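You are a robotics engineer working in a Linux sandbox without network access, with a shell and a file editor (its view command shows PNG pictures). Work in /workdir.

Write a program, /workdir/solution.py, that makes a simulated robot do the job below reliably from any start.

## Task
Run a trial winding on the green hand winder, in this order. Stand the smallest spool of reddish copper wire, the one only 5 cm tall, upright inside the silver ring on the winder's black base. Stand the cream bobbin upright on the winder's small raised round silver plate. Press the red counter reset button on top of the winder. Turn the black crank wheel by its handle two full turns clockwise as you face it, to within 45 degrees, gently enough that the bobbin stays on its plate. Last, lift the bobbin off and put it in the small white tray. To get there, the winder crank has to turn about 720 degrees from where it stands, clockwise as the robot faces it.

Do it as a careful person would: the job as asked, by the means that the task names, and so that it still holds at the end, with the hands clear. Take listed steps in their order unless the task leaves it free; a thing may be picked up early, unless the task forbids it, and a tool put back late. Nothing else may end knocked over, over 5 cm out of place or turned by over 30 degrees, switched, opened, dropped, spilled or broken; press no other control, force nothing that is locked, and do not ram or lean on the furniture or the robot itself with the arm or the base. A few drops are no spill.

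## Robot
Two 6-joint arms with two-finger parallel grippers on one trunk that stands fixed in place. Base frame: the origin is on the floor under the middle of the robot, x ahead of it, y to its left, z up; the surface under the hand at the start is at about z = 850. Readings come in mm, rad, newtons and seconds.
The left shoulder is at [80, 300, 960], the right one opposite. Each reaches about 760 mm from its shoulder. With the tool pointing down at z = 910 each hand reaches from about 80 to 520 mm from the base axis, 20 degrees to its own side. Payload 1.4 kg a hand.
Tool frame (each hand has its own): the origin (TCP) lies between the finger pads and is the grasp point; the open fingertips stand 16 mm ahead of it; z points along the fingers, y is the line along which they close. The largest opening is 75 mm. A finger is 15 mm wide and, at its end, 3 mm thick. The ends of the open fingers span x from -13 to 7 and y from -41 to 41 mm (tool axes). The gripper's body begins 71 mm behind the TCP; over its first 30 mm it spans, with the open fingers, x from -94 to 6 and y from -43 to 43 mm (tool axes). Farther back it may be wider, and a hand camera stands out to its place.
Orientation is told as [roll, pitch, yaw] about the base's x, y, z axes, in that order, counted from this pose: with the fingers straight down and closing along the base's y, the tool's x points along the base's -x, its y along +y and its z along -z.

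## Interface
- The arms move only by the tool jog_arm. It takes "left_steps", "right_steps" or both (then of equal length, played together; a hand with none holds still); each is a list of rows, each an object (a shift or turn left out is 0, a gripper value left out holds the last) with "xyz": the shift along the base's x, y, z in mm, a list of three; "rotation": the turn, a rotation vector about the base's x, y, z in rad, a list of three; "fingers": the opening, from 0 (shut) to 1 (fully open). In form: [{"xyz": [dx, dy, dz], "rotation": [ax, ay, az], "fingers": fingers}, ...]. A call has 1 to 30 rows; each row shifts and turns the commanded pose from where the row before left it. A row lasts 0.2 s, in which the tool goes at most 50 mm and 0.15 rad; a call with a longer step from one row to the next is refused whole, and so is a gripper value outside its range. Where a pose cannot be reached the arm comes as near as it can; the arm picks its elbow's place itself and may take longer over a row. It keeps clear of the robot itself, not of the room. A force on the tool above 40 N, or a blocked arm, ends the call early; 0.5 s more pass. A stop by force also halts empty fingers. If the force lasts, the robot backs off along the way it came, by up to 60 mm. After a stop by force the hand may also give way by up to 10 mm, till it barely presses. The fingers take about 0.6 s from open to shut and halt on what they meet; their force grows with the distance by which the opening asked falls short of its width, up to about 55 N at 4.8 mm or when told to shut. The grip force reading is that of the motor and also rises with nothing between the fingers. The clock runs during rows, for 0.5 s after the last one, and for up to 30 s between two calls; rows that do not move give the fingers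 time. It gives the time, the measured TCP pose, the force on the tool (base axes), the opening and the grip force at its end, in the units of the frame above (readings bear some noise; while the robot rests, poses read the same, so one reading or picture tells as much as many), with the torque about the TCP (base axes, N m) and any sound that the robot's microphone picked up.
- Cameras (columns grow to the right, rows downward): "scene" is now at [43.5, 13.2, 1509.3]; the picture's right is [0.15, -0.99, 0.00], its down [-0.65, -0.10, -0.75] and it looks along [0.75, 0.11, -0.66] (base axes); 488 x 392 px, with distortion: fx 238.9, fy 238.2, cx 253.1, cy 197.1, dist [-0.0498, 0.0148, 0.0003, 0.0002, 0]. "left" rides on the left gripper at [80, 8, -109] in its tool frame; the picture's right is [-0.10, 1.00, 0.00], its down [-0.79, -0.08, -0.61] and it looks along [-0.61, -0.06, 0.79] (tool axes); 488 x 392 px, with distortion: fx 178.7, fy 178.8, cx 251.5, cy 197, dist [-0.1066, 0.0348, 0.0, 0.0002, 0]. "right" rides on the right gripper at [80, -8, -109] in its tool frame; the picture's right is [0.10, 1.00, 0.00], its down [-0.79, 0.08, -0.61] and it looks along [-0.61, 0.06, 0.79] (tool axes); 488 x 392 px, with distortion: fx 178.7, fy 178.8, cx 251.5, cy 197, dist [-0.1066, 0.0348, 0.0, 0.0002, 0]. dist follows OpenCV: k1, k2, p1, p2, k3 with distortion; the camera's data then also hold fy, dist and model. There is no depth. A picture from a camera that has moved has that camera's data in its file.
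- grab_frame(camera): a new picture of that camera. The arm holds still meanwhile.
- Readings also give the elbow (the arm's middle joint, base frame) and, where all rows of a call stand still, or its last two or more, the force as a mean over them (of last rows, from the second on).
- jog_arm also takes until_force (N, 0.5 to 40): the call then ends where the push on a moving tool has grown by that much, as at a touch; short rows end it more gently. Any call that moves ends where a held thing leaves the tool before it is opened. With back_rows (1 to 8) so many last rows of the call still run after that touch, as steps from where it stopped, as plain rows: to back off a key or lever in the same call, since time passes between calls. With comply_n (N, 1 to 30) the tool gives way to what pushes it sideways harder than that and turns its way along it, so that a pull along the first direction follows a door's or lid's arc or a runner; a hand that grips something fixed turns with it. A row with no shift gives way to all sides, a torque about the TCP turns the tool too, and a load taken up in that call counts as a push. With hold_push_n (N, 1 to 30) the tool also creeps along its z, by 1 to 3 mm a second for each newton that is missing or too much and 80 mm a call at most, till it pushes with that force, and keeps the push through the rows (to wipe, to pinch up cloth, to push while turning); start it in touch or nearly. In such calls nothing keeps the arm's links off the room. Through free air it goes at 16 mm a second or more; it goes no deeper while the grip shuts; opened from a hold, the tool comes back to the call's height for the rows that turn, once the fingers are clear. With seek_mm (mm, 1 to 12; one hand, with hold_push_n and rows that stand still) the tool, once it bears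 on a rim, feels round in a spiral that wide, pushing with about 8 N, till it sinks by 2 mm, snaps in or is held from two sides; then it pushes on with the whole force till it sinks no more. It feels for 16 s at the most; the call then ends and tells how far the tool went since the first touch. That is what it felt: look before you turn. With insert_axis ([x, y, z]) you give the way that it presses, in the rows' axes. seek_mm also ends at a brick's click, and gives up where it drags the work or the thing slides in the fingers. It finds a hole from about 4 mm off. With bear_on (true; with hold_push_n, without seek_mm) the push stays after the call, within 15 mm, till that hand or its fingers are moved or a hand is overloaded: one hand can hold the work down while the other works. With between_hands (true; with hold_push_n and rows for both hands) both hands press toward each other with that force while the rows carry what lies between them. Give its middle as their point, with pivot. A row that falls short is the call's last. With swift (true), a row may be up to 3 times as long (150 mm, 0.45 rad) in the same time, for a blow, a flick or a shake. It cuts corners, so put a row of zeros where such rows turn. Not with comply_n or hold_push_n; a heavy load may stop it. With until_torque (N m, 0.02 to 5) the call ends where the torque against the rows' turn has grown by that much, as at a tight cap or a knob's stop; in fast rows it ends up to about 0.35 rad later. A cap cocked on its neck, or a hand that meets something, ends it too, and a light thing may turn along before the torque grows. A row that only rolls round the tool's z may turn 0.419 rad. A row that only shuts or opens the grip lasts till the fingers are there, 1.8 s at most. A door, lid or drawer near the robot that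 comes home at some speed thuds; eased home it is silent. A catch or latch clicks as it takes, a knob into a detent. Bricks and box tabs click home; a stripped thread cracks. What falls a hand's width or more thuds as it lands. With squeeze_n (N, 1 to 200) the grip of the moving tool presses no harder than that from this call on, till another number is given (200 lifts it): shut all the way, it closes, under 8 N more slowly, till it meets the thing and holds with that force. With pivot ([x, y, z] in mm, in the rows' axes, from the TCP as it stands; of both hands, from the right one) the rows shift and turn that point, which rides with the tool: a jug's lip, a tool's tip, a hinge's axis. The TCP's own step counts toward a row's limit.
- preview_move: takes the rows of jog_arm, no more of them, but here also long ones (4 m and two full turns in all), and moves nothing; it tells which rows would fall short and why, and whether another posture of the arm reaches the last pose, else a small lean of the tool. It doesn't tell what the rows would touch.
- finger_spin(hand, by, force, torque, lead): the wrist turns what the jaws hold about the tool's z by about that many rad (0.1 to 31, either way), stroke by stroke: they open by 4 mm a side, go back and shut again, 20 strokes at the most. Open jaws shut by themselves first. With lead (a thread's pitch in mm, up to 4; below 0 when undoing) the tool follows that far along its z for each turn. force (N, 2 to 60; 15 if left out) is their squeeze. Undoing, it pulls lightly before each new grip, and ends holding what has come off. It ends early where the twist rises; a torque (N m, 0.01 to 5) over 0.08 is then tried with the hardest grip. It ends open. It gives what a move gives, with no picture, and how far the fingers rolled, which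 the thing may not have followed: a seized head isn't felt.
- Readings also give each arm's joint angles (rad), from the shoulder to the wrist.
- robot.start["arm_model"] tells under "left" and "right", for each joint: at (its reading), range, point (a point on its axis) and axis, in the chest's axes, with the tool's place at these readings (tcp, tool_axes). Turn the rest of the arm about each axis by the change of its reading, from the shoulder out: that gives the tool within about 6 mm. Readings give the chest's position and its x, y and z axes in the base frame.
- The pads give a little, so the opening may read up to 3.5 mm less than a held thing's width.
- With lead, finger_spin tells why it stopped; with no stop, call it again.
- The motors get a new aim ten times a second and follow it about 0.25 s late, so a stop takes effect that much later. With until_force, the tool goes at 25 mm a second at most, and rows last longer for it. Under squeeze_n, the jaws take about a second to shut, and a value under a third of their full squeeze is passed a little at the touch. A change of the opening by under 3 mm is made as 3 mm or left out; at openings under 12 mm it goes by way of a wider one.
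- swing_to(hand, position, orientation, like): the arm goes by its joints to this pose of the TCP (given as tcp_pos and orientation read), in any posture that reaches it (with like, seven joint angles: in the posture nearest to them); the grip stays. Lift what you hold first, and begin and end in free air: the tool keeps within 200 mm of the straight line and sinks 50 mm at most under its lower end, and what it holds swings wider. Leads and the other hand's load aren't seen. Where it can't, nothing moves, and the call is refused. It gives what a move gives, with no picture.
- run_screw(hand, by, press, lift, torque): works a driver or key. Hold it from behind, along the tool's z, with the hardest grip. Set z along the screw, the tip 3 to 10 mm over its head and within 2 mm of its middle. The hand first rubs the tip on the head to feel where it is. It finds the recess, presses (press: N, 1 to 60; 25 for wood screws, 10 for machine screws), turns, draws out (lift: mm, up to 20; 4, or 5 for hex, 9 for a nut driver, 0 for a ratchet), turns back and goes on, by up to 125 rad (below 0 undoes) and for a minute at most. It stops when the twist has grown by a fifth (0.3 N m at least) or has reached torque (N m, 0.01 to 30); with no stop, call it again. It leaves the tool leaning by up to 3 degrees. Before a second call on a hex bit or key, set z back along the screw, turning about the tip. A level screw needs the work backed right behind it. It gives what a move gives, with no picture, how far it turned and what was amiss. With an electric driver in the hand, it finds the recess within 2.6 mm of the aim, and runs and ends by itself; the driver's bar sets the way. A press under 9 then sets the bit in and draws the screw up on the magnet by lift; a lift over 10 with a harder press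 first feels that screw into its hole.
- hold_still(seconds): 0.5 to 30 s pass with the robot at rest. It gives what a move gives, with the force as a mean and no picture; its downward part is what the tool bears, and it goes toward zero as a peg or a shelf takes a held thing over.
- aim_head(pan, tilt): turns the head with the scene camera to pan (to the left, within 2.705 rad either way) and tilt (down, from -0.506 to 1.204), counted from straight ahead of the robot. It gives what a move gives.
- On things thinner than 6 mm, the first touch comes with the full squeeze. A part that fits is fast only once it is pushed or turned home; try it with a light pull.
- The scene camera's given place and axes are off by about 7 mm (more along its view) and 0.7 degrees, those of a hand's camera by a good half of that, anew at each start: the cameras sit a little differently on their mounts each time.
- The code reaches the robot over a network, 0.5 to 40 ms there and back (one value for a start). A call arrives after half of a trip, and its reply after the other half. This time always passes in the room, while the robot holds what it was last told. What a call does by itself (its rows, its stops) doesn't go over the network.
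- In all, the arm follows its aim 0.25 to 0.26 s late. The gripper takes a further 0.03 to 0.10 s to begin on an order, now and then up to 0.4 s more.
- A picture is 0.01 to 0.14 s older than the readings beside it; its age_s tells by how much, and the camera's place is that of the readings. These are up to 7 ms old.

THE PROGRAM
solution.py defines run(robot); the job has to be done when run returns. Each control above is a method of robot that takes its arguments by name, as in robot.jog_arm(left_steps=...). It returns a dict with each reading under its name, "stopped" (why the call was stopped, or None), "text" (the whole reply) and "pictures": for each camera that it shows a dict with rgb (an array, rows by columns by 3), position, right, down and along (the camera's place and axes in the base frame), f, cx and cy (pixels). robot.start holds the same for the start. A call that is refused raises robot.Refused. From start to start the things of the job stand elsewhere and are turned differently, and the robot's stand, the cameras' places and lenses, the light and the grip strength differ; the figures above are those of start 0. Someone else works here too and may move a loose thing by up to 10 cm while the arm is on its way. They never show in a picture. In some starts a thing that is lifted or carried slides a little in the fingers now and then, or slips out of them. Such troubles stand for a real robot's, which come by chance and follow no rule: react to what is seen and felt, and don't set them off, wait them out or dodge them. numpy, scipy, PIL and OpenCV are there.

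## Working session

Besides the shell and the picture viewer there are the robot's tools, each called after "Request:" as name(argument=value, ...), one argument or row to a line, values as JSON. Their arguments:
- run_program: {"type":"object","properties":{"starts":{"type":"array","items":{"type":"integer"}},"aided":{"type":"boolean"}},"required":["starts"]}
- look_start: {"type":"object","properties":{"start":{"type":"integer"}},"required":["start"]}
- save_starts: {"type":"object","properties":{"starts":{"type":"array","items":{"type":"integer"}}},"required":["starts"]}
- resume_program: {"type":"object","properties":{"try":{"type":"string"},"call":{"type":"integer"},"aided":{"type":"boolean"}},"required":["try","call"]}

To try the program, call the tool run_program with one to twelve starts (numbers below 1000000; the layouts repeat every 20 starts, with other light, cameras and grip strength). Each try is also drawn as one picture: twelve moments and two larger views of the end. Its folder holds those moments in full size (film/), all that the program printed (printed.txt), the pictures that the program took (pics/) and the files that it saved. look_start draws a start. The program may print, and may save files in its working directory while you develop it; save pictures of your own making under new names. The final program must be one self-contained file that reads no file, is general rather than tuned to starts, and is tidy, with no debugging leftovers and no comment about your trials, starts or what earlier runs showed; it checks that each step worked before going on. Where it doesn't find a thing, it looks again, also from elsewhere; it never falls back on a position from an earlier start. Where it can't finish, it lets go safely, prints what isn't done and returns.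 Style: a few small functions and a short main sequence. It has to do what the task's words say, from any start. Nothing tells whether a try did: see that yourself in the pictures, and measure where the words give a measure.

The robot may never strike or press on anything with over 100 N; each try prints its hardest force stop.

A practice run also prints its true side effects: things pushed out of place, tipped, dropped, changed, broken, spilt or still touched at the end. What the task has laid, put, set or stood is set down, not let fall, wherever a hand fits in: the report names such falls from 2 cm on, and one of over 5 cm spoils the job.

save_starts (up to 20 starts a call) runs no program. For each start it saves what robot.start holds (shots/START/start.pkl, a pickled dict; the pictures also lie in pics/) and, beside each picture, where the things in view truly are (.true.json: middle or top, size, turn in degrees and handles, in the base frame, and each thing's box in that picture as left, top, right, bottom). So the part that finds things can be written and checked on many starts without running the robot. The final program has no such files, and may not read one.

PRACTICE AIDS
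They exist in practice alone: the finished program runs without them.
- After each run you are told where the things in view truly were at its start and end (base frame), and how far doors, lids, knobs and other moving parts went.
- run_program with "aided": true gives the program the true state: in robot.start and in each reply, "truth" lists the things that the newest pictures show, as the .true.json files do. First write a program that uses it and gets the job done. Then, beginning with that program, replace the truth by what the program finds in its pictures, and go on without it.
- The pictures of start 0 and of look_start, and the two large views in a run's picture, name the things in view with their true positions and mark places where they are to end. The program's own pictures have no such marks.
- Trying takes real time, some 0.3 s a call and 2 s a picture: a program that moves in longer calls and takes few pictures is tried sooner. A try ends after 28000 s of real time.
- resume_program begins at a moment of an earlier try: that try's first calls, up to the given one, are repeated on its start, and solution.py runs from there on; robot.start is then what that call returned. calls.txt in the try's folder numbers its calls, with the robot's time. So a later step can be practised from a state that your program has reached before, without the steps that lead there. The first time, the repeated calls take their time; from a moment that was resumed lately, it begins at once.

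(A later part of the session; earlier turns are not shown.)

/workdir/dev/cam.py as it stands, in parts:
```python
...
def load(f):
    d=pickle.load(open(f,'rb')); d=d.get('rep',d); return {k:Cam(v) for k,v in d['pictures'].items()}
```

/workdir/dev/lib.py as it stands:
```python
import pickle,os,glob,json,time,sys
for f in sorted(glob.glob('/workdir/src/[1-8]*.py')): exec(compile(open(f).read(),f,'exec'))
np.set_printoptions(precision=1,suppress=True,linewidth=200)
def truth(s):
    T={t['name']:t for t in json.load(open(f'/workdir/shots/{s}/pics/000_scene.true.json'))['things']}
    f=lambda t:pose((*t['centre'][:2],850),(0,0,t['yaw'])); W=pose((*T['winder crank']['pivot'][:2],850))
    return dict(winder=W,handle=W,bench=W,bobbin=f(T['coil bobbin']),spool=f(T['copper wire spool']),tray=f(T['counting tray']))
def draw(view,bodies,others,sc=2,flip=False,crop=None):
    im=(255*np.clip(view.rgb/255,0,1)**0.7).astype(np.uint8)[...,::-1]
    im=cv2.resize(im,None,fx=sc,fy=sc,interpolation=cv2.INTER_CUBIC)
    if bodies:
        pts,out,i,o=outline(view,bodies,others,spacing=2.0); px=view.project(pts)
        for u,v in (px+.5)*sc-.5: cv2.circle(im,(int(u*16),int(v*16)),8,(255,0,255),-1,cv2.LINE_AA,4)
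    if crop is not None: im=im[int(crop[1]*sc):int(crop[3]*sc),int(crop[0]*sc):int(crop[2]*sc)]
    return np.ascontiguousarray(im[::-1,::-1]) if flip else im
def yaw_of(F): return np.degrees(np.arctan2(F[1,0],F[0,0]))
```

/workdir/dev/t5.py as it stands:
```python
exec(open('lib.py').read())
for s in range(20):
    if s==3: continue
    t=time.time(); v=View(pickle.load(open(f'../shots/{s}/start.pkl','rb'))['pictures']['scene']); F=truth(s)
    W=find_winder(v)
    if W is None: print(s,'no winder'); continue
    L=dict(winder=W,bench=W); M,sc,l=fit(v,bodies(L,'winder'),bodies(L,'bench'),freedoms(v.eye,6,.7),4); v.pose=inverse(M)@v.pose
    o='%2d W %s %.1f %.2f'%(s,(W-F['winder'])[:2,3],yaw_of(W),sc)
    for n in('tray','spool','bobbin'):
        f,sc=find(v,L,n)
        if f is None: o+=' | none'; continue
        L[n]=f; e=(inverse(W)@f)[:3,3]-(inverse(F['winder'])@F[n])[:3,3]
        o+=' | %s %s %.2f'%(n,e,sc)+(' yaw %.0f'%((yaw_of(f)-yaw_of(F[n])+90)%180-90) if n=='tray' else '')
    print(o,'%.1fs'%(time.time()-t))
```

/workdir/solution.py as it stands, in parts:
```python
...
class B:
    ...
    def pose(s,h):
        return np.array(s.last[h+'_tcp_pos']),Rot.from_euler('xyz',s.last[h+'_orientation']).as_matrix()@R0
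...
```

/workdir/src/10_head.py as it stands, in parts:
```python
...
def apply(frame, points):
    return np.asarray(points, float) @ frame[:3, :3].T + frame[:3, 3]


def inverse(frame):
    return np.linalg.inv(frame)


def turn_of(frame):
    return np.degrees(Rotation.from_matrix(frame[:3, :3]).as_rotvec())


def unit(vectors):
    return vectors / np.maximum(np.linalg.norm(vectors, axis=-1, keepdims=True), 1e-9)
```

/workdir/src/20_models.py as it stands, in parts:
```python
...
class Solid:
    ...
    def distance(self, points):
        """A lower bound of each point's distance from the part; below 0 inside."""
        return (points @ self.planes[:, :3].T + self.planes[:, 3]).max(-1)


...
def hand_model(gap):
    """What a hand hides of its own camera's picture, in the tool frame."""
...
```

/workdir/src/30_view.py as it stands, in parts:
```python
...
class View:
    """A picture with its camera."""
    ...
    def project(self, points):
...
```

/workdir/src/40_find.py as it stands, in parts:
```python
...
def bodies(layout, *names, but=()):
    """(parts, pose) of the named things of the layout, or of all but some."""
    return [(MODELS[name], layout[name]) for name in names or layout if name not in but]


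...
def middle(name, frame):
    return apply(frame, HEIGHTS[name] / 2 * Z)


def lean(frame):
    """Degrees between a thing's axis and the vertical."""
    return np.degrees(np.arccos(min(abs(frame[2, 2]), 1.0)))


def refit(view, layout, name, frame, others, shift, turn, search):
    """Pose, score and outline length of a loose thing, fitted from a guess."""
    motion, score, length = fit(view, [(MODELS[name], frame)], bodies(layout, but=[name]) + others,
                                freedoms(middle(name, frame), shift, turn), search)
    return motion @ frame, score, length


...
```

```bash
cd /workdir
cat > src/50_arm.py <<'E'
# ---------------------------------------------------------------- arms

FULL_GAP = 75.0
FINGERTIPS = np.array([(7.5, -38.5, 15.5), (7.5, 38.5, 15.5)])
FINGERS_DOWN = pose(turn=180 * Y)
TURNING = [0, 1, 3, 4, 5, 6]
JOINT_PLAY = np.array([3, 11, 8, 7, 3, 2]) / 1000       # rad by which a moving joint trails its aim
JOINT_DOUBT = np.radians([0.5, 0.5, 0.7, 2.0, 2.0, 2.0])  # likely error of a joint's reading


class Trouble(Exception):
    """A step did not go as it should."""


def aimed(place, yaw, tilt):
    """A tool pose with level jaws whose fingers lean by tilt from straight down toward yaw."""
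    return pose(place, yaw * Z) @ pose(turn=-tilt * Y) @ FINGERS_DOWN


def between(start, end, step):
    """Poses from start (left out) to end, at most step mm and a matching turn apart."""
    shift, turn = (end - start)[:3, 3], turn_of(end @ inverse(start))
    count = int(max(np.linalg.norm(shift) / step, np.linalg.norm(turn) / (0.2 * step))) + 1
    return [pose(start[:3, 3] + share * shift, share * turn) @ pose(turn=turn_of(start))
            for share in np.arange(1, count + 1) / count]


def difference(frame, origin):
    """Shift (mm) and rotation vector (rad) from origin to frame."""
    return np.r_[(frame - origin)[:3, 3], np.radians(turn_of(frame @ inverse(origin)))]


class Arm:
    """One arm. Its poses are true ones: the readings, corrected by what its camera has seen."""

    def __init__(self, robot, side):
        self.robot, self.side = robot, side
        self.outward = 1 if side == "left" else -1
        model, chest = robot.start["arm_model"][side], pose(robot.start["chest position"])
        chest[:3, :3] = np.array(robot.start["chest axes"]).T
        self.zero, self.limits = np.array(model["at"])[TURNING], np.array(model["range"])[TURNING]
        self.points = apply(chest, model["point"])[TURNING]
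        self.axes = unit(np.array(model["axis"])[TURNING] @ chest[:3, :3].T)
        self.home = pose(apply(chest, model["tcp"]))
        self.home[:3, :3] = Rotation.from_matrix(chest[:3, :3] @ np.array(model["tool_axes"]).T).as_matrix()
        self.bias, self.offset, self.heading = np.zeros(6), np.zeros(3), np.zeros(6)
        self.mount, self.load = None, None
        self.read(robot.start)

    def chain(self, joints):
        """The tool's pose, and a point and the direction of each joint's axis."""
        frame, points, axes = np.eye(4), [], []
        for point, axis, turn in zip(self.points, self.axes, joints - self.zero):
            points.append(apply(frame, point))
            axes.append(frame[:3, :3] @ axis)
            swing = np.eye(4)
            swing[:3, :3] = cv2.Rodrigues(axis * turn)[0]
            swing[:3, 3] = point - swing[:3, :3] @ point
            frame = frame @ swing
        return frame @ self.home, np.array(points), np.array(axes)

    def invert(self, target, joints):
        """Joint angles near the given ones for a pose of the chain, or None."""
        for _ in range(25):
            frame, points, axes = self.chain(joints)
            error = difference(target, frame) * [1, 1, 1, 200, 200, 200]
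            if np.abs(error).max() < 0.02:
                return joints
            slope = np.c_[np.cross(axes, frame[:3, 3] - points), 200 * axes]
            change = np.linalg.solve(slope @ slope.T + 4 * np.eye(6), slope @ error)
            joints = joints + change / max(1.0, np.abs(change).max() / 0.4)
            joints[2] = max(joints[2], 0.3)
        return None

    def solve(self, target, spare=0.0):
        """The joint readings at which the tool is truly at target; None if it is out of easy reach."""
        yaw = self.outward * np.radians(self.bearing(target[:3, 3]))
        joints = self.invert(pose(-self.offset) @ target, np.array([-yaw, 0.6, 1.4, 0, np.pi / 2, 0]))
        if joints is None:
            return None
        joints = joints - self.bias
        room = np.minimum(joints - self.limits[:, 0], self.limits[:, 1] - joints)
        return joints if room.min() > 0.02 + spare / 3 and joints[2] > 0.45 + spare else None

    def bearing(self, place):
        """Yaw in degrees from the shoulder to a place."""
        return np.degrees(np.arctan2(*(place - self.points[0])[1::-1]))

    def read(self, reply):
        read = {key[len(self.side) + 1:]: value for key, value in reply.items() if key.startswith(self.side)}
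        self.reading = pose(read["tcp_pos"], np.degrees(Rotation.from_euler("xyz", read["orientation"]).as_rotvec()))
        self.reading = self.reading @ FINGERS_DOWN
        self.gap, self.force = read["finger_gap"], np.array(read["force"])
        joints = np.array(read["joint angles"])[TURNING]
        exact = self.invert(self.reading, joints)
        self.joints = joints if exact is None else exact
        return reply

    @property
    def tool(self):
        return pose(self.offset) @ self.chain(self.joints + self.bias)[0]

    def jog(self, rows, **options):
        """Send rows; gives why the call stopped early, or None."""
        for first in range(0, len(rows), 30):
            reply = self.read(self.robot.jog_arm(**{self.side + "_steps": rows[first:first + 30]}, **options))
            if reply["stopped"]:
                self.heading = np.zeros(6)
                return reply["stopped"]
        return None

    def follow(self, path, **options):
        """Go through the poses, a row each. A joint that turns back is first given its play."""
        mark, rows = self.joints, []
        last = self.chain(self.joints + self.heading * JOINT_PLAY)[0]
        for target in path:
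            joints = self.solve(target, spare=-0.05)
            if joints is None:
                raise Trouble(f"the {self.side} hand can't reach {target[:3, 3].round()}")
            moved = np.abs(joints - mark) > JOINT_PLAY / 3
            self.heading, mark = np.where(moved, np.sign(joints - mark), self.heading), np.where(moved, joints, mark)
            aim = self.chain(joints + self.heading * JOINT_PLAY)[0]
            step = difference(aim, last)
            count = int(max(np.linalg.norm(step[:3]) / 48, np.linalg.norm(step[3:]) / 0.14)) + 1
            rows += [{"xyz": (step[:3] / count).tolist(), "rotation": (step[3:] / count).tolist()}] * count
            last = aim
        return self.jog(rows, **options)

    def move(self, *targets, step=20):
        """Go straight from pose to pose; anything that stops the move is trouble."""
        ends = (self.tool,) + targets
        stopped = self.follow([frame for a, b in zip(ends, targets) for frame in between(a, b, step)])
        if stopped:
            raise Trouble(stopped)

    def settle(self, target, within=(1.5, 1.5, 2.5), step=6):
        """Move to target and take out what the joints' friction leaves."""
        for _ in range(5):
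            if (np.abs((target - self.tool)[:3, 3]) < within).all():
                return
            self.move(target, step=step)

    def grip(self, gap, **options):
        self.jog([{"fingers": float(np.clip(gap / FULL_GAP, 0, 1))}], **options)

    def links(self):
        """The arm as it hides things from the head camera."""
        _, points, _ = self.chain(self.joints)
        spine = [points[1], points[2], points[3], self.reading[:3, 3]]
        return [([rod("hidden", a, b, 55, 8) for a, b in zip(spine, spine[1:])], np.eye(4))]

    def in_view(self):
        """The hand and its load, as they hide things from its own camera."""
        held = [(MODELS[self.load[0]], self.tool @ self.load[1])] if self.load else []
        return [(hand_model(self.gap), self.tool)] + held

    def picture(self):
        view = View(self.robot.grab_frame(camera=self.side)["pictures"][self.side])
        if self.mount is None:
            self.mount = inverse(self.reading) @ view.pose
        view.pose = self.tool @ self.mount
        return view

    def look(self, layout, search=14, doubt=0.6):
        """Take a picture and correct the tool's pose by where the winder shows in it."""
        view = self.picture()
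        _, points, axes = self.chain(self.joints + self.bias)
        joints = np.c_[np.cross(points + self.offset, axes), axes]
        free = doubt * np.vstack([JOINT_DOUBT[:, None] * joints, np.diag([8, 8, 4, 0, 0, 0])[:3]])
        motion, view.score, length = fit(view, bodies(layout, "winder"),
                                         bodies(layout, but=["winder"]) + self.in_view(), free, search)
        if view.score < 0.25 or length < 150:
            view.score = 0.0
            return view
        true = inverse(motion) @ self.tool
        for _ in range(2):
            error = difference(true, self.tool)
            amounts = np.linalg.pinv(free.T) @ np.r_[error[:3] - np.cross(error[3:], true[:3, 3]), error[3:]]
            self.bias += doubt * JOINT_DOUBT * amounts[:6]
            self.offset += doubt * np.array([8, 8, 4]) * amounts[6:]
        view.pose = self.tool @ self.mount
        return view

    def check_mount(self):
        """Set the camera's place on the hand by the open fingertips, seen against the wall."""
        view = self.picture()
        view.pose = self.mount
        rays = view.rays([fingertip(view, guess) for guess in view.project(FINGERTIPS)])
        across = np.eye(3) - rays[:, :, None] * rays[:, None, :]
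        eye = np.linalg.solve(across.sum(0), np.einsum("nij,nj->i", across, FINGERTIPS))
        if np.linalg.norm(eye - view.eye) > 16:
            return False
        self.mount = pose(eye - view.eye) @ self.mount
        return True


def fingertip(view, guess):
    """The pixel of the dark finger's point near guess; the fingers point up in a hand's picture."""
    column, row = np.round(guess).astype(int) - [14, 16]
    patch = cv2.resize(view.image[row:row + 33, column:column + 29, 0], None, fx=4, fy=4)
    dark = patch < (np.percentile(patch, 3) + np.median(patch[:24])) / 2
    labels = cv2.connectedComponents(dark.astype(np.uint8))[1]
    rows, columns = np.nonzero(labels == np.bincount(labels[-1][dark[-1]], minlength=1).argmax())
    return (np.array([columns[rows < rows.min() + 6].mean(), rows.min()]) + 0.5) / 4 - 0.5 + [column, row]


E
cat > src/60_plan.py <<'E'
# ---------------------------------------------------------------- planning

def hand_balls(arm, gap):
    """Balls (x, y, z, radius) that fill the hand, its camera and its load, in the tool frame."""
    finger = [(5, 2, 13, 3), (-8, 2, 8, 3), (3, 4, -8, 5), (-18, 4, -8, 5), (2, 7, -28, 8), (-30, 7, -30, 8),
              (2, 13, -52, 12), (3, 15, -68, 13), (-40, 15, -62, 13), (-80, 15, -72, 13)]
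    balls = [(x, side * (y + gap / 2), z, r) for x, y, z, r in finger for side in (-1, 1)]
    balls += [(x, y, -86, 16) for x in (-80, -40, -2) for y in (-30, 0, 30)]
    balls += [(-44, 0, -130, 32), (-44, 0, -170, 34), (-80, 0, -170, 34), (-44, 0, -240, 42)]
    balls += [(x, 0, -118, 9) for x in (0, 20, 40, 60)] + [(83, 8 * arm.outward, -112, 18)]
    if arm.load:
        name, grasp = arm.load
        rim = [(24 * np.cos(a), 24 * np.sin(a), z) for a in np.arange(12) * np.pi / 6 for z in (3, HEIGHTS[name] - 3)]
        balls += [(*point, 4) for point in apply(grasp, rim)]
    return np.array(balls, float)


def clearances(arm, tools, obstacles, gap=None):
    """For each tool pose, the least room between the hand and the obstacles."""
    balls = hand_balls(arm, arm.gap if gap is None else gap)
    centres = np.array([apply(tool, balls[:, :3]) for tool in tools])
    room = centres[..., 2] - BENCH
    for parts, frame in obstacles:
        local = apply(inverse(frame), centres)
        for part in parts:
            room = np.minimum(room, part.distance(local))
    return (room - balls[:, 3]).min(1)


def backed(arm, tool, up, back=0.0):
    """The pose raised, and drawn toward the shoulder."""
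    return pose(up * Z - back * unit((tool[:3, 3] - arm.points[0]) * [1, 1, 0])) @ tool


def travel(arm, layout, goal, margin=22):
    """Go to goal by the lowest way that keeps clear of everything."""
    start, obstacles = arm.tool, bodies(layout)
    ends = clearances(arm, [start, goal], obstacles)
    lowest = min(start[2, 3], goal[2, 3])
    ways = sorted(itertools.product(range(0, 301, 20), (0, 40, 90), (0, 40, 90)), key=lambda w: 2 * w[0] + w[1] + w[2])
    for wanted in (margin, margin / 2):
        for rise, first, second in ways:
            corners = [backed(arm, end, max(0, lowest + rise - end[2, 3]), back)
                       for end, back in ((start, first), (goal, second))] + [goal]
            path = [frame for a, b in zip([start] + corners, corners) for frame in between(a, b, 20)]
            places = np.array([frame[:3, 3] for frame in path])
            least = np.min([room - 2 + 0.3 * np.linalg.norm(places - end[:3, 3], axis=1)
                            for room, end in zip(ends, (start, goal))], axis=0)
            if ((clearances(arm, path, obstacles) > np.minimum(least, wanted)).all()
                    and all(arm.solve(frame) is not None for frame in corners + path[::2])):
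                arm.move(*corners)
                return
    raise Trouble(f"the {arm.side} hand finds no free way to {goal[:3, 3].round()}")


def choose(arm, options, obstacles, gap, margin, spare=0.25):
    """The first option, a list of tool poses, that is all within reach and clear of the obstacles."""
    for poses in options:
        if (clearances(arm, poses, obstacles, gap).min() > margin
                and all(arm.solve(frame, spare) is not None for frame in poses)):
            return poses
    return None


E
cat > dev/build.sh <<'E'
#!/bin/bash
cd /workdir; cat src/[1-9]*.py "$@" > solution.py; python3 -m py_compile solution.py && wc -l solution.py
E
chmod +x dev/build.sh
cat > dev/dbg.py <<'E'
import pickle, os, time
np.set_printoptions(precision=1,suppress=True,linewidth=200)
DBG={'n':0,'truth':{},'t':0}
def _truth(rep):
    if 'time_s' in rep: DBG['t']=rep['time_s']
    for t in rep.get('truth') or []:
        if t['name']=='copper wire spool' and t['size'][2]>70: continue
        DBG['truth'][t['name']]=t
def tr(name):
    t=DBG['truth'].get({'spool':'copper wire spool','bobbin':'coil bobbin','tray':'counting tray','crank':'winder crank','spindle':'winding spindle','button':'counter reset button'}[name])
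    return t and {k:t[k] for k in('centre','tilt','now','handles') if k in t}
class Spy:
    def __init__(s,r): s.r=r; s.start=r.start; s.Refused=r.Refused; _truth(r.start)
    def __getattr__(s,k):
        f=getattr(s.r,k)
        def g(**kw):
            rep=f(**kw); DBG['n']+=1; _truth(rep); DBG['rep']=rep
            if k=='grab_frame': DBG['pic']=rep['pictures'][kw['camera']]
            if rep.get('stopped'): print('   [%d] STOP'%DBG['n'],rep['stopped'][:170])
            for key in rep:
                if 'sound' in key or 'heard' in key: print('   [%d] SOUND'%DBG['n'],key,rep[key])
            return rep
        return g
def yt(T):
    y=T[:3,1]; yaw=np.degrees(np.arctan2(-y[0],y[1])); d=np.array([np.cos(np.radians(yaw)),np.sin(np.radians(yaw)),0])
    return np.array([yaw,np.degrees(np.arctan2(T[:3,2]@d,-T[2,2])),np.degrees(np.arcsin(y[2]))])
def say(*a): print('[%d %.0fs]'%(DBG['n'],DBG['t']),*a)
_look=Arm.look
def look(self,layout,*a,**k):
    before=self.tool; v=_look(self,layout,*a,**k); e=difference(self.tool,before)
    say('look',self.side,'%.2f'%v.score,'tool',self.tool[:3,3],yt(self.tool),'corr',e[:3],np.degrees(e[3:]))
    pickle.dump(dict(pic=DBG['pic'],pose=v.pose,before=before,tool=self.tool,mount=self.mount,layout=dict(layout),gap=self.gap,load=self.load,side=self.side,truth=dict(DBG['truth'])),open('look%03d.pkl'%DBG['n'],'wb'))
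    return v
Arm.look=look
_move=Arm.move
def move(self,*t,**k):
    _move(self,*t,**k)
    if DBG.get('moves',1): say('  move',self.side,t[-1][:3,3],'err',(self.tool-t[-1])[:3,3],'F',self.force,'el %.2f'%self.joints[2])
Arm.move=move
def true_layout():
    T=DBG['truth']; f=lambda t:pose((*t['centre'][:2],850),(0,0,t['yaw'])); W=pose((*T['winder crank']['pivot'][:2],850))
    return dict(winder=W,handle=W,bench=W,bobbin=f(T['coil bobbin']),spool=f(T['copper wire spool']),tray=f(T['counting tray']))
E
cat > dev/e4.py <<'E'
def calib(arm,L):
    W=L['winder']; spot=apply(W,(-200,-130+110*arm.outward,225))
    yaw=np.degrees(np.arctan2(*(apply(W,(60,-140,0))-spot)[1::-1]))
    travel(arm,L,aimed(spot,(yaw+arm.bearing(spot))/2,58),40)
    m=arm.picture() and arm.mount.copy(); say('mount',arm.check_mount(),(arm.mount-m)[:3,3]); arm.look(L,44,1.5); arm.look(L)
def run(robot):
    robot=Spy(robot); L=true_layout(); A={s:Arm(robot,s) for s in('left','right')}
    for a in A.values():
        a.move(pose(90*Z)@a.tool,aimed((330,490*a.outward,1020),35*a.outward,20))
    a=A['right']; calib(a,L)
    f=L['bobbin']; top=apply(f,39*Z); yaw=a.bearing(top); G=aimed(top,yaw,56)
    print(clearances(a,[G],bodies(L,but=['bobbin'])))
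    def see():
        v=a.look(L); f,s,l=refit(v,L,'bobbin',a.tool@a.load[1] if a.load else L['bobbin'],a.in_view()[:1],6,12 if a.load else 2,14)
        if a.load: a.load=('bobbin',inverse(a.tool)@f)
        else: L['bobbin']=f
        say('   bobbin',middle('bobbin',f),'lean %.1f score %.2f'%(lean(f),s),'flange in tool',apply(inverse(a.tool)@f,42*Z),'true',tr('bobbin'))
        return f
    travel(a,L,backed(a,G,55,50)); f=see()
    for up in (25,0):
        G=aimed(apply(f,39*Z),yaw,56); a.settle(pose(up*Z)@G); f=see()
    a.grip(0,squeeze_n=10); say('gap',a.gap,DBG['rep']['right_grasp_force']); f=see()
    a.load=('bobbin',inverse(a.tool)@L.pop('bobbin')); a.move(pose(35*Z)@a.tool,step=8); see()
    plate=apply(L['winder'],PLATE); yaw=a.bearing(plate)
    def goal(up):
        T=aimed((0,0,0),yaw,77); f=T@a.load[1]; down=-Z+f[:3,2]*f[2,2]; low=f[:3,3]+27.5*unit(down)
        return pose(plate+up*Z-(low-27.5*unit(down*[1,1,0])))@T
    travel(a,L,goal(30)); see()
    a.settle(goal(15)); see()
    a.settle(goal(10)); see()
    a.move(goal(-2),step=3); see()
    a.move(pose(-5*Z)@a.tool,step=2); see()
    a.move(pose(-5*Z)@a.tool,step=2); see()
    a.grip(62); L['bobbin']=a.tool@a.load[1]; a.load=None; a.grip(75)
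    L['bobbin']=pose(plate); see()
    a.move(backed(a,a.tool,30,30),step=6); see()
E
dev/build.sh dev/dbg.py dev/e4.py
```

```text
771 solution.py
```

Request:
run_program(
  starts=[2],
  aided=true,
)

```text
start 2: the program ran to its end; ended at 44 s after 40 calls; force stops 0; side effects: none; picture: runs/006_start2/film.png
truly, at the start (base frame, mm): copper wire spool middle [527.0, -267.0, 875.0], turned 157.0 degrees; spool stand top [740.0, -135.0, 862.0], turned -90.0 degrees; coil bobbin middle [577.0, 4.0, 872.0], turned 53.0 degrees; winder plate top [730.0, 30.0, 912.0], turned -90.0 degrees; counter reset button middle [700.0, 145.0, 1047.0], slid to -0.0 (shut 0.0, open 4.0); winder crank middle [622.0, 194.0, 945.0], turned to 0.0 degrees (shut 0.0, open 360.0); counting tray middle [406.0, -266.0, 867.0], turned 75.0 degrees; winding card middle [510.0, 510.0, 850.0], its own corners [[400.0, 576.0, 850.0], [410.0, 429.0, 850.0], [620.0, 444.0, 850.0], [610.0, 591.0, 850.0]], 100% lying open; winding spindle middle [730.0, 30.0, 908.0], turned to 0.0 degrees (shut 0.0, open 360.0)
truly, at the end (base frame, mm): spool stand top [740.0, -135.0, 862.0], turned -90.0 degrees; coil bobbin middle [733.0, 34.0, 934.0], turned 56.0 degrees; winder plate top [730.0, 30.0, 912.0], turned -90.0 degrees; counter reset button middle [700.0, 145.0, 1047.0], slid to -0.0 (shut 0.0, open 4.0); winder crank middle [622.0, 194.0, 945.0], turned to -0.0 degrees (shut 0.0, open 360.0); counting tray middle [406.0, -266.0, 867.0], turned 75.0 degrees; winding spindle middle [730.0, 30.0, 908.0], turned to -0.1 degrees (shut 0.0, open 360.0); winding card middle [510.0, 510.0, 850.0], its own corners [[400.0, 576.0, 850.0], [410.0, 429.0, 850.0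], [620.0, 444.0, 850.0], [610.0, 591.0, 850.0]], 100% lying open
truly, parts that move: counter reset button slides from 0 (shut) to 4 (open) mm: -0 at the start, -0 to -0 on the way, -0 at the end; winder crank turns from 0 (shut) to 360 (open) degrees: 0 at the start, 0 to 0 on the way, -0 at the end; winding spindle turns from 0 (shut) to 360 (open) degrees: 0 at the start, -0.1 to 0 on the way, -0.1 at the end; bobbins drawer slides from 0 (shut) to 390 (open) mm: 0 at the start, 0 to 0 on the way, 0 at the end
7  20.4 970.4] err [ 1.1 -1.4 -1.3] F [-4.6 -1.7 -2. ] el 0.88
[24 32s] look right 0.52 tool [720.   21.5 966.4] [26.7 76.3  0.4] corr [ 3.1  2.6 -2.7] [0.1 0.5 0.5]
[24 32s]    bobbin [725.8  26.9 953.1] lean 19.7 score 0.20 flange in tool [-5.6  1.9 -0.5] true {'centre': [720.0, 24.0, 953.0], 'tilt': 21}
[25 32s]   move right [715.7  20.4 965.4] err [0.3 1.4 4.9] F [10.3  5.1  0.8] el 0.94
[26 33s]   move right [715.7  20.4 965.4] err [-0.1 -1.6 -1.6] F [10.   5.9 -0.8] el 0.97
[27 34s]   move right [715.7  20.4 965.4] err [ 0.3 -0.8  6. ] F [-7.1 -5.3 -1.2] el 0.94
[28 35s]   move right [715.7  20.4 965.4] err [-0.1 -0.2 -0. ] F [-1.1 -0.9  0.2] el 0.96
[29 35s] look right 0.52 tool [718.5  17.8 966.9] [26.  77.3 -0.4] corr [ 2.9 -2.4  1.5] [-0.1 -0.1 -0.4]
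[29 35s]    bobbin [724.2  22.6 953.7] lean 20.9 score 0.19 flange in tool [-5.5  1.8 -1.1] true {'centre': [718.0, 19.0, 954.0], 'tilt': 22}
[30 37s]   move right [716.   20.7 953.4] err [ 1.8 -0.4  4.7] F [1.6 0.5 1.2] el 0.99
[31 37s] look right 0.39 tool [718.4  18.8 958.4] [26.3 77.9 -0.1] corr [ 0.6 -1.5  0.3] [ 0.1 -0.  -0.1]
[31 37s]    bobbin [723.9  23.6 945.3] lean 22.1 score 0.16 flange in tool [-5.2  1.7 -1.6] true {'centre': [719.0, 21.0, 945.0], 'tilt': 23}
[32 38s]   move right [718.4  18.8 953.4] err [0.1 0.2 2.4] F [-3.6 -2.7  2.3] el 0.99
[33 38s] look right 0.39 tool [718.1  16.9 956.4] [26.3 77.6 -0.1] corr [-0.4 -2.1  0.5] [-0.3  0.1  0.1]
[33 38s]    bobbin [723.   21.2 942.9] lean 22.2 score 0.17 flange in tool [-4.6  1.6 -2.4] true {'centre': [719.0, 22.0, 943.0], 'tilt': 23}
[34 39s]   move right [718.1  16.9 951.4] err [0.6 0.8 4.9] F [-0.5 -0.3  3.3] el 0.99
[35 39s] look right 0.40 tool [719.4  18.  956.3] [26.4 77.7 -0.3] corr [ 0.7  0.4 -0. ] [-0.3  0.2  0.1]
[35 39s]    bobbin [723.8  22.  942.8] lean 22.2 score 0.18 flange in tool [-4.5  1.7 -2.9] true {'centre': [720.0, 22.0, 943.0], 'tilt': 23}
[38 41s] look right 0.36 tool [718.5  17.8 951.5] [26.4 77.9  0.5] corr [-0.4 -0.5  0.7] [ 0.7 -0.  -0.1]
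[38 41s]    bobbin [732.3  30.3 932. ] lean 0.2 score 0.05 flange in tool [-4.2  5.  17.4] true {'centre': [733.0, 34.0, 934.0], 'tilt': 0}
[39 44s]   move right [691.4   4.8 981.5] err [-0.2 -0.1 -7.1] F [ 6.7  3.1 -0.5] el 1.19
[40 44s] look right 0.41 tool [687.7   6.  972.3] [25.5 76.6 -0. ] corr [-3.6  1.4 -2.1] [-0.4 -0.2 -1. ]
[40 44s]    bobbin [733.2  33.7 934.2] lean 0.9 score 0.20 flange in tool [ 5.4  5.2 55.5] true {'centre': [733.0, 34.0, 934.0], 'tilt': 0}
```

```bash
cd /workdir; cat $(ls -d runs/* | tail -1)/printed.txt | cut -c1-200
```

```text
[1 4s]   move left [ 330.  490. 1020.] err [-1.1  0.6 -1.2] F [2.  0.5 0.1] el 1.60
[2 7s]   move right [ 330. -490. 1020.] err [ 1.4 -0.8 -0.7] F [-5.   3.6 -4.4] el 1.58
[3 13s]   move right [ 450.  -40. 1075.] err [ 0.4 -0.  -1.3] F [-4.4 -2.8 -2.2] el 1.68
[5 13s] mount True [-9.3  1.7  8.4]
[6 13s] look right 0.46 tool [ 448.8  -53.4 1042.5] [24.7 52.4  2. ] corr [ -1.6 -13.4 -31.2] [-1.   5.8 -2.2]
[7 13s] look right 0.58 tool [ 449.3  -53.9 1042.3] [24.8 52.3  2.1] corr [ 0.5 -0.5 -0.2] [0.  0.  0.1]
[14.8]
[8 16s]   move right [533.9 -21.3 944. ] err [-2.   0.7  1.8] F [-3.7 -2.4 -0.8] el 1.68
[9 16s] look right 0.57 tool [534.6 -19.  947.5] [30.8 56.   0.6] corr [2.7 1.6 1.8] [0.3 0.4 0.2]
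[9 16s]    bobbin [575.9   4.2 873.3] lean 0.3 score 0.64 flange in tool [18.6 -1.8 69.5] true {'centre': [577.0, 4.0, 872.0], 'tilt': 0}
[10 18s]   move right [575.8   4.1 915.3] err [2.1 0.3 3.1] F [-5.5 -3.5 -1.4] el 1.48
[11 19s]   move right [575.8   4.1 915.3] err [ 0.3  0.1 -0.6] F [-3.6 -1.9 -0.6] el 1.48
[12 19s] look right 0.52 tool [576.7   3.4 913.6] [30.4 55.9 -0.4] corr [ 0.6 -0.8 -1.1] [-0.3 -0.2 -0.2]
[12 19s]    bobbin [575.5   4.2 872.2] lean 0.3 score 0.64 flange in tool [18.1  1.5 11.5] true {'centre': [577.0, 4.0, 872.0], 'tilt': 0}
[13 21s]   move right [575.5   4.2 889.2] err [-2.  -1.5 -1.5] F [0.6 0.5 2.6] el 1.53
[14 22s]   move right [575.5   4.2 889.2] err [ 0.4 -0.6 -0.1] F [2.9 2.5 2.7] el 1.53
[15 22s] look right 0.51 tool [574.8   3.9 888.5] [30.4 56.  -0.2] corr [-1.1  0.3 -0.6] [-0.1 -0.1 -0. ]
[15 22s]    bobbin [574.7   4.3 872.1] lean 0.5 score 0.59 flange in tool [-3.1  0.6 -1.9] true {'centre': [577.0, 4.0, 872.0], 'tilt': 0}
[16 24s] gap 54.4 11.2
[17 24s] look right 0.41 tool [574.4   4.3 886.6] [30.6 56.   0.2] corr [0.8 0.5 0.9] [ 0.1 -0.  -0.1]
[17 24s]    bobbin [574.3   6.4 872.3] lean 0.4 score 0.59 flange in tool [-5.4  2.  -2.3] true {'centre': [576.0, 5.0, 872.0], 'tilt': 0}
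[18 26s]   move right [574.4   4.3 921.6] err [-0.9  0.6 -2.9] F [-0.3 -1.8 -4.4] el 1.46
[19 26s] look right 0.52 tool [574.1   3.8 916.5] [30.7 55.   0. ] corr [ 0.6 -1.1 -2.2] [-0.   0.1  0. ]
[19 26s]    bobbin [573.5   5.5 902.3] lean 1.0 score 0.68 flange in tool [-5.1  1.9 -2.9] true {'centre': [575.0, 5.0, 902.0], 'tilt': 1}
[20 29s]   move right [716.9  21.8 985.5] err [ 0.9 -0.1 -1. ] F [-14.2  -7.2  -3.5] el 0.81
[21 29s] look right 0.27 tool [718.9  24.5 985.7] [27.3 77.8  0. ] corr [1.1 2.7 1.2] [ 0.4 -0.1  1.3]
[21 29s]    bobbin [724.8  29.8 972.7] lean 21.5 score 0.23 flange in tool [-5.6  1.9 -0.8] true {'centre': [719.0, 27.0, 957.0], 'tilt': 20}
[22 31s]   move right [715.7  20.4 970.4] err [-2.2  3.6 -6.5] F [-5.2 -4.7 -2. ] el 0.89
[23 32s]   move right [715.7  20.4 970.4] err [ 1.1 -1.4 -1.3] F [-4.6 -1.7 -2. ] el 0.88
[24 32s] look right 0.52 tool [720.   21.5 966.4] [26.7 76.3  0.4] corr [ 3.1  2.6 -2.7] [0.1 0.5 0.5]
[24 32s]    bobbin [725.8  26.9 953.1] lean 19.7 score 0.20 flange in tool [-5.6  1.9 -0.5] true {'centre': [720.0, 24.0, 953.0], 'tilt': 21}
[25 32s]   move right [715.7  20.4 965.4] err [0.3 1.4 4.9] F [10.3  5.1  0.8] el 0.94
[26 33s]   move right [715.7  20.4 965.4] err [-0.1 -1.6 -1.6] F [10.   5.9 -0.8] el 0.97
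[27 34s]   move right [715.7  20.4 965.4] err [ 0.3 -0.8  6. ] F [-7.1 -5.3 -1.2] el 0.94
[28 35s]   move right [715.7  20.4 965.4] err [-0.1 -0.2 -0. ] F [-1.1 -0.9  0.2] el 0.96
[29 35s] look right 0.52 tool [718.5  17.8 966.9] [26.  77.3 -0.4] corr [ 2.9 -2.4  1.5] [-0.1 -0.1 -0.4]
[29 35s]    bobbin [724.2  22.6 953.7] lean 20.9 score 0.19 flange in tool [-5.5  1.8 -1.1] true {'centre': [718.0, 19.0, 954.0], 'tilt': 22}
[30 37s]   move right [716.   20.7 953.4] err [ 1.8 -0.4  4.7] F [1.6 0.5 1.2] el 0.99
[31 37s] look right 0.39 tool [718.4  18.8 958.4] [26.3 77.9 -0.1] corr [ 0.6 -1.5  0.3] [ 0.1 -0.  -0.1]
[31 37s]    bobbin [723.9  23.6 945.3] lean 22.1 score 0.16 flange in tool [-5.2  1.7 -1.6] true {'centre': [719.0, 21.0, 945.0], 'tilt': 23}
[32 38s]   move right [718.4  18.8 953.4] err [0.1 0.2 2.4] F [-3.6 -2.7  2.3] el 0.99
[33 38s] look right 0.39 tool [718.1  16.9 956.4] [26.3 77.6 -0.1] corr [-0.4 -2.1  0.5] [-0.3  0.1  0.1]
[33 38s]    bobbin [723.   21.2 942.9] lean 22.2 score 0.17 flange in tool [-4.6  1.6 -2.4] true {'centre': [719.0, 22.0, 943.0], 'tilt': 23}
[34 39s]   move right [718.1  16.9 951.4] err [0.6 0.8 4.9] F [-0.5 -0.3  3.3] el 0.99
[35 39s] look right 0.40 tool [719.4  18.  956.3] [26.4 77.7 -0.3] corr [ 0.7  0.4 -0. ] [-0.3  0.2  0.1]
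[35 39s]    bobbin [723.8  22.  942.8] lean 22.2 score 0.18 flange in tool [-4.5  1.7 -2.9] true {'centre': [720.0, 22.0, 943.0], 'tilt': 23}
[38 41s] look right 0.36 tool [718.5  17.8 951.5] [26.4 77.9  0.5] corr [-0.4 -0.5  0.7] [ 0.7 -0.  -0.1]
[38 41s]    bobbin [732.3  30.3 932. ] lean 0.2 score 0.05 flange in tool [-4.2  5.  17.4] true {'centre': [733.0, 34.0, 934.0], 'tilt': 0}
[39 44s]   move right [691.4   4.8 981.5] err [-0.2 -0.1 -7.1] F [ 6.7  3.1 -0.5] el 1.19
[40 44s] look right 0.41 tool [687.7   6.  972.3] [25.5 76.6 -0. ] corr [-3.6  1.4 -2.1] [-0.4 -0.2 -1. ]
[40 44s]    bobbin [733.2  33.7 934.2] lean 0.9 score 0.20 flange in tool [ 5.4  5.2 55.5] true {'centre': [733.0, 34.0, 934.0], 'tilt': 0}
```

```bash
cd /workdir; ls; ls src dev runs; cat dev/build.sh; wc -l src/* dev/*.py
```

```text
__pycache__
dev
pics
runs
shots
solution.py
src
start0
dev:
P.pkl
a.png
an3.py
an4.py
b.png
ba.py
base.py
build.sh
cam.py
dbg.py
e1.py
e2.py
e3.py
e4.py
kin.py
lib.py
m0.png
m1.png
m2.png
m3.png
mod0.py
mont.py
refine.py
show.py
t1.py
t2.py
t3.py
t4.py
t5.py
tab.py
z.png
zoom.py

runs:
002_start1
003_start16
004_start2
005_start2
006_start2

src:
10_head.py
20_models.py
30_view.py
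40_find.py
50_arm.py
60_plan.py
#!/bin/bash
cd /workdir; cat src/[1-9]*.py "$@" > solution.py; python3 -m py_compile solution.py && wc -l solution.py
   45 src/10_head.py
   93 src/20_models.py
  182 src/30_view.py
  103 src/40_find.py
  206 src/50_arm.py
   64 src/60_plan.py
    7 dev/an3.py
   14 dev/an4.py
   22 dev/ba.py
   38 dev/base.py
   24 dev/cam.py
   42 dev/dbg.py
   28 dev/e1.py
   25 dev/e2.py
   20 dev/e3.py
   36 dev/e4.py
   41 dev/kin.py
   16 dev/lib.py
   29 dev/mod0.py
   10 dev/mont.py
   52 dev/refine.py
   11 dev/show.py
   13 dev/t1.py
   14 dev/t2.py
   26 dev/t3.py
   17 dev/t4.py
   14 dev/t5.py
   11 dev/tab.py
    7 dev/zoom.py
 1210 total
```

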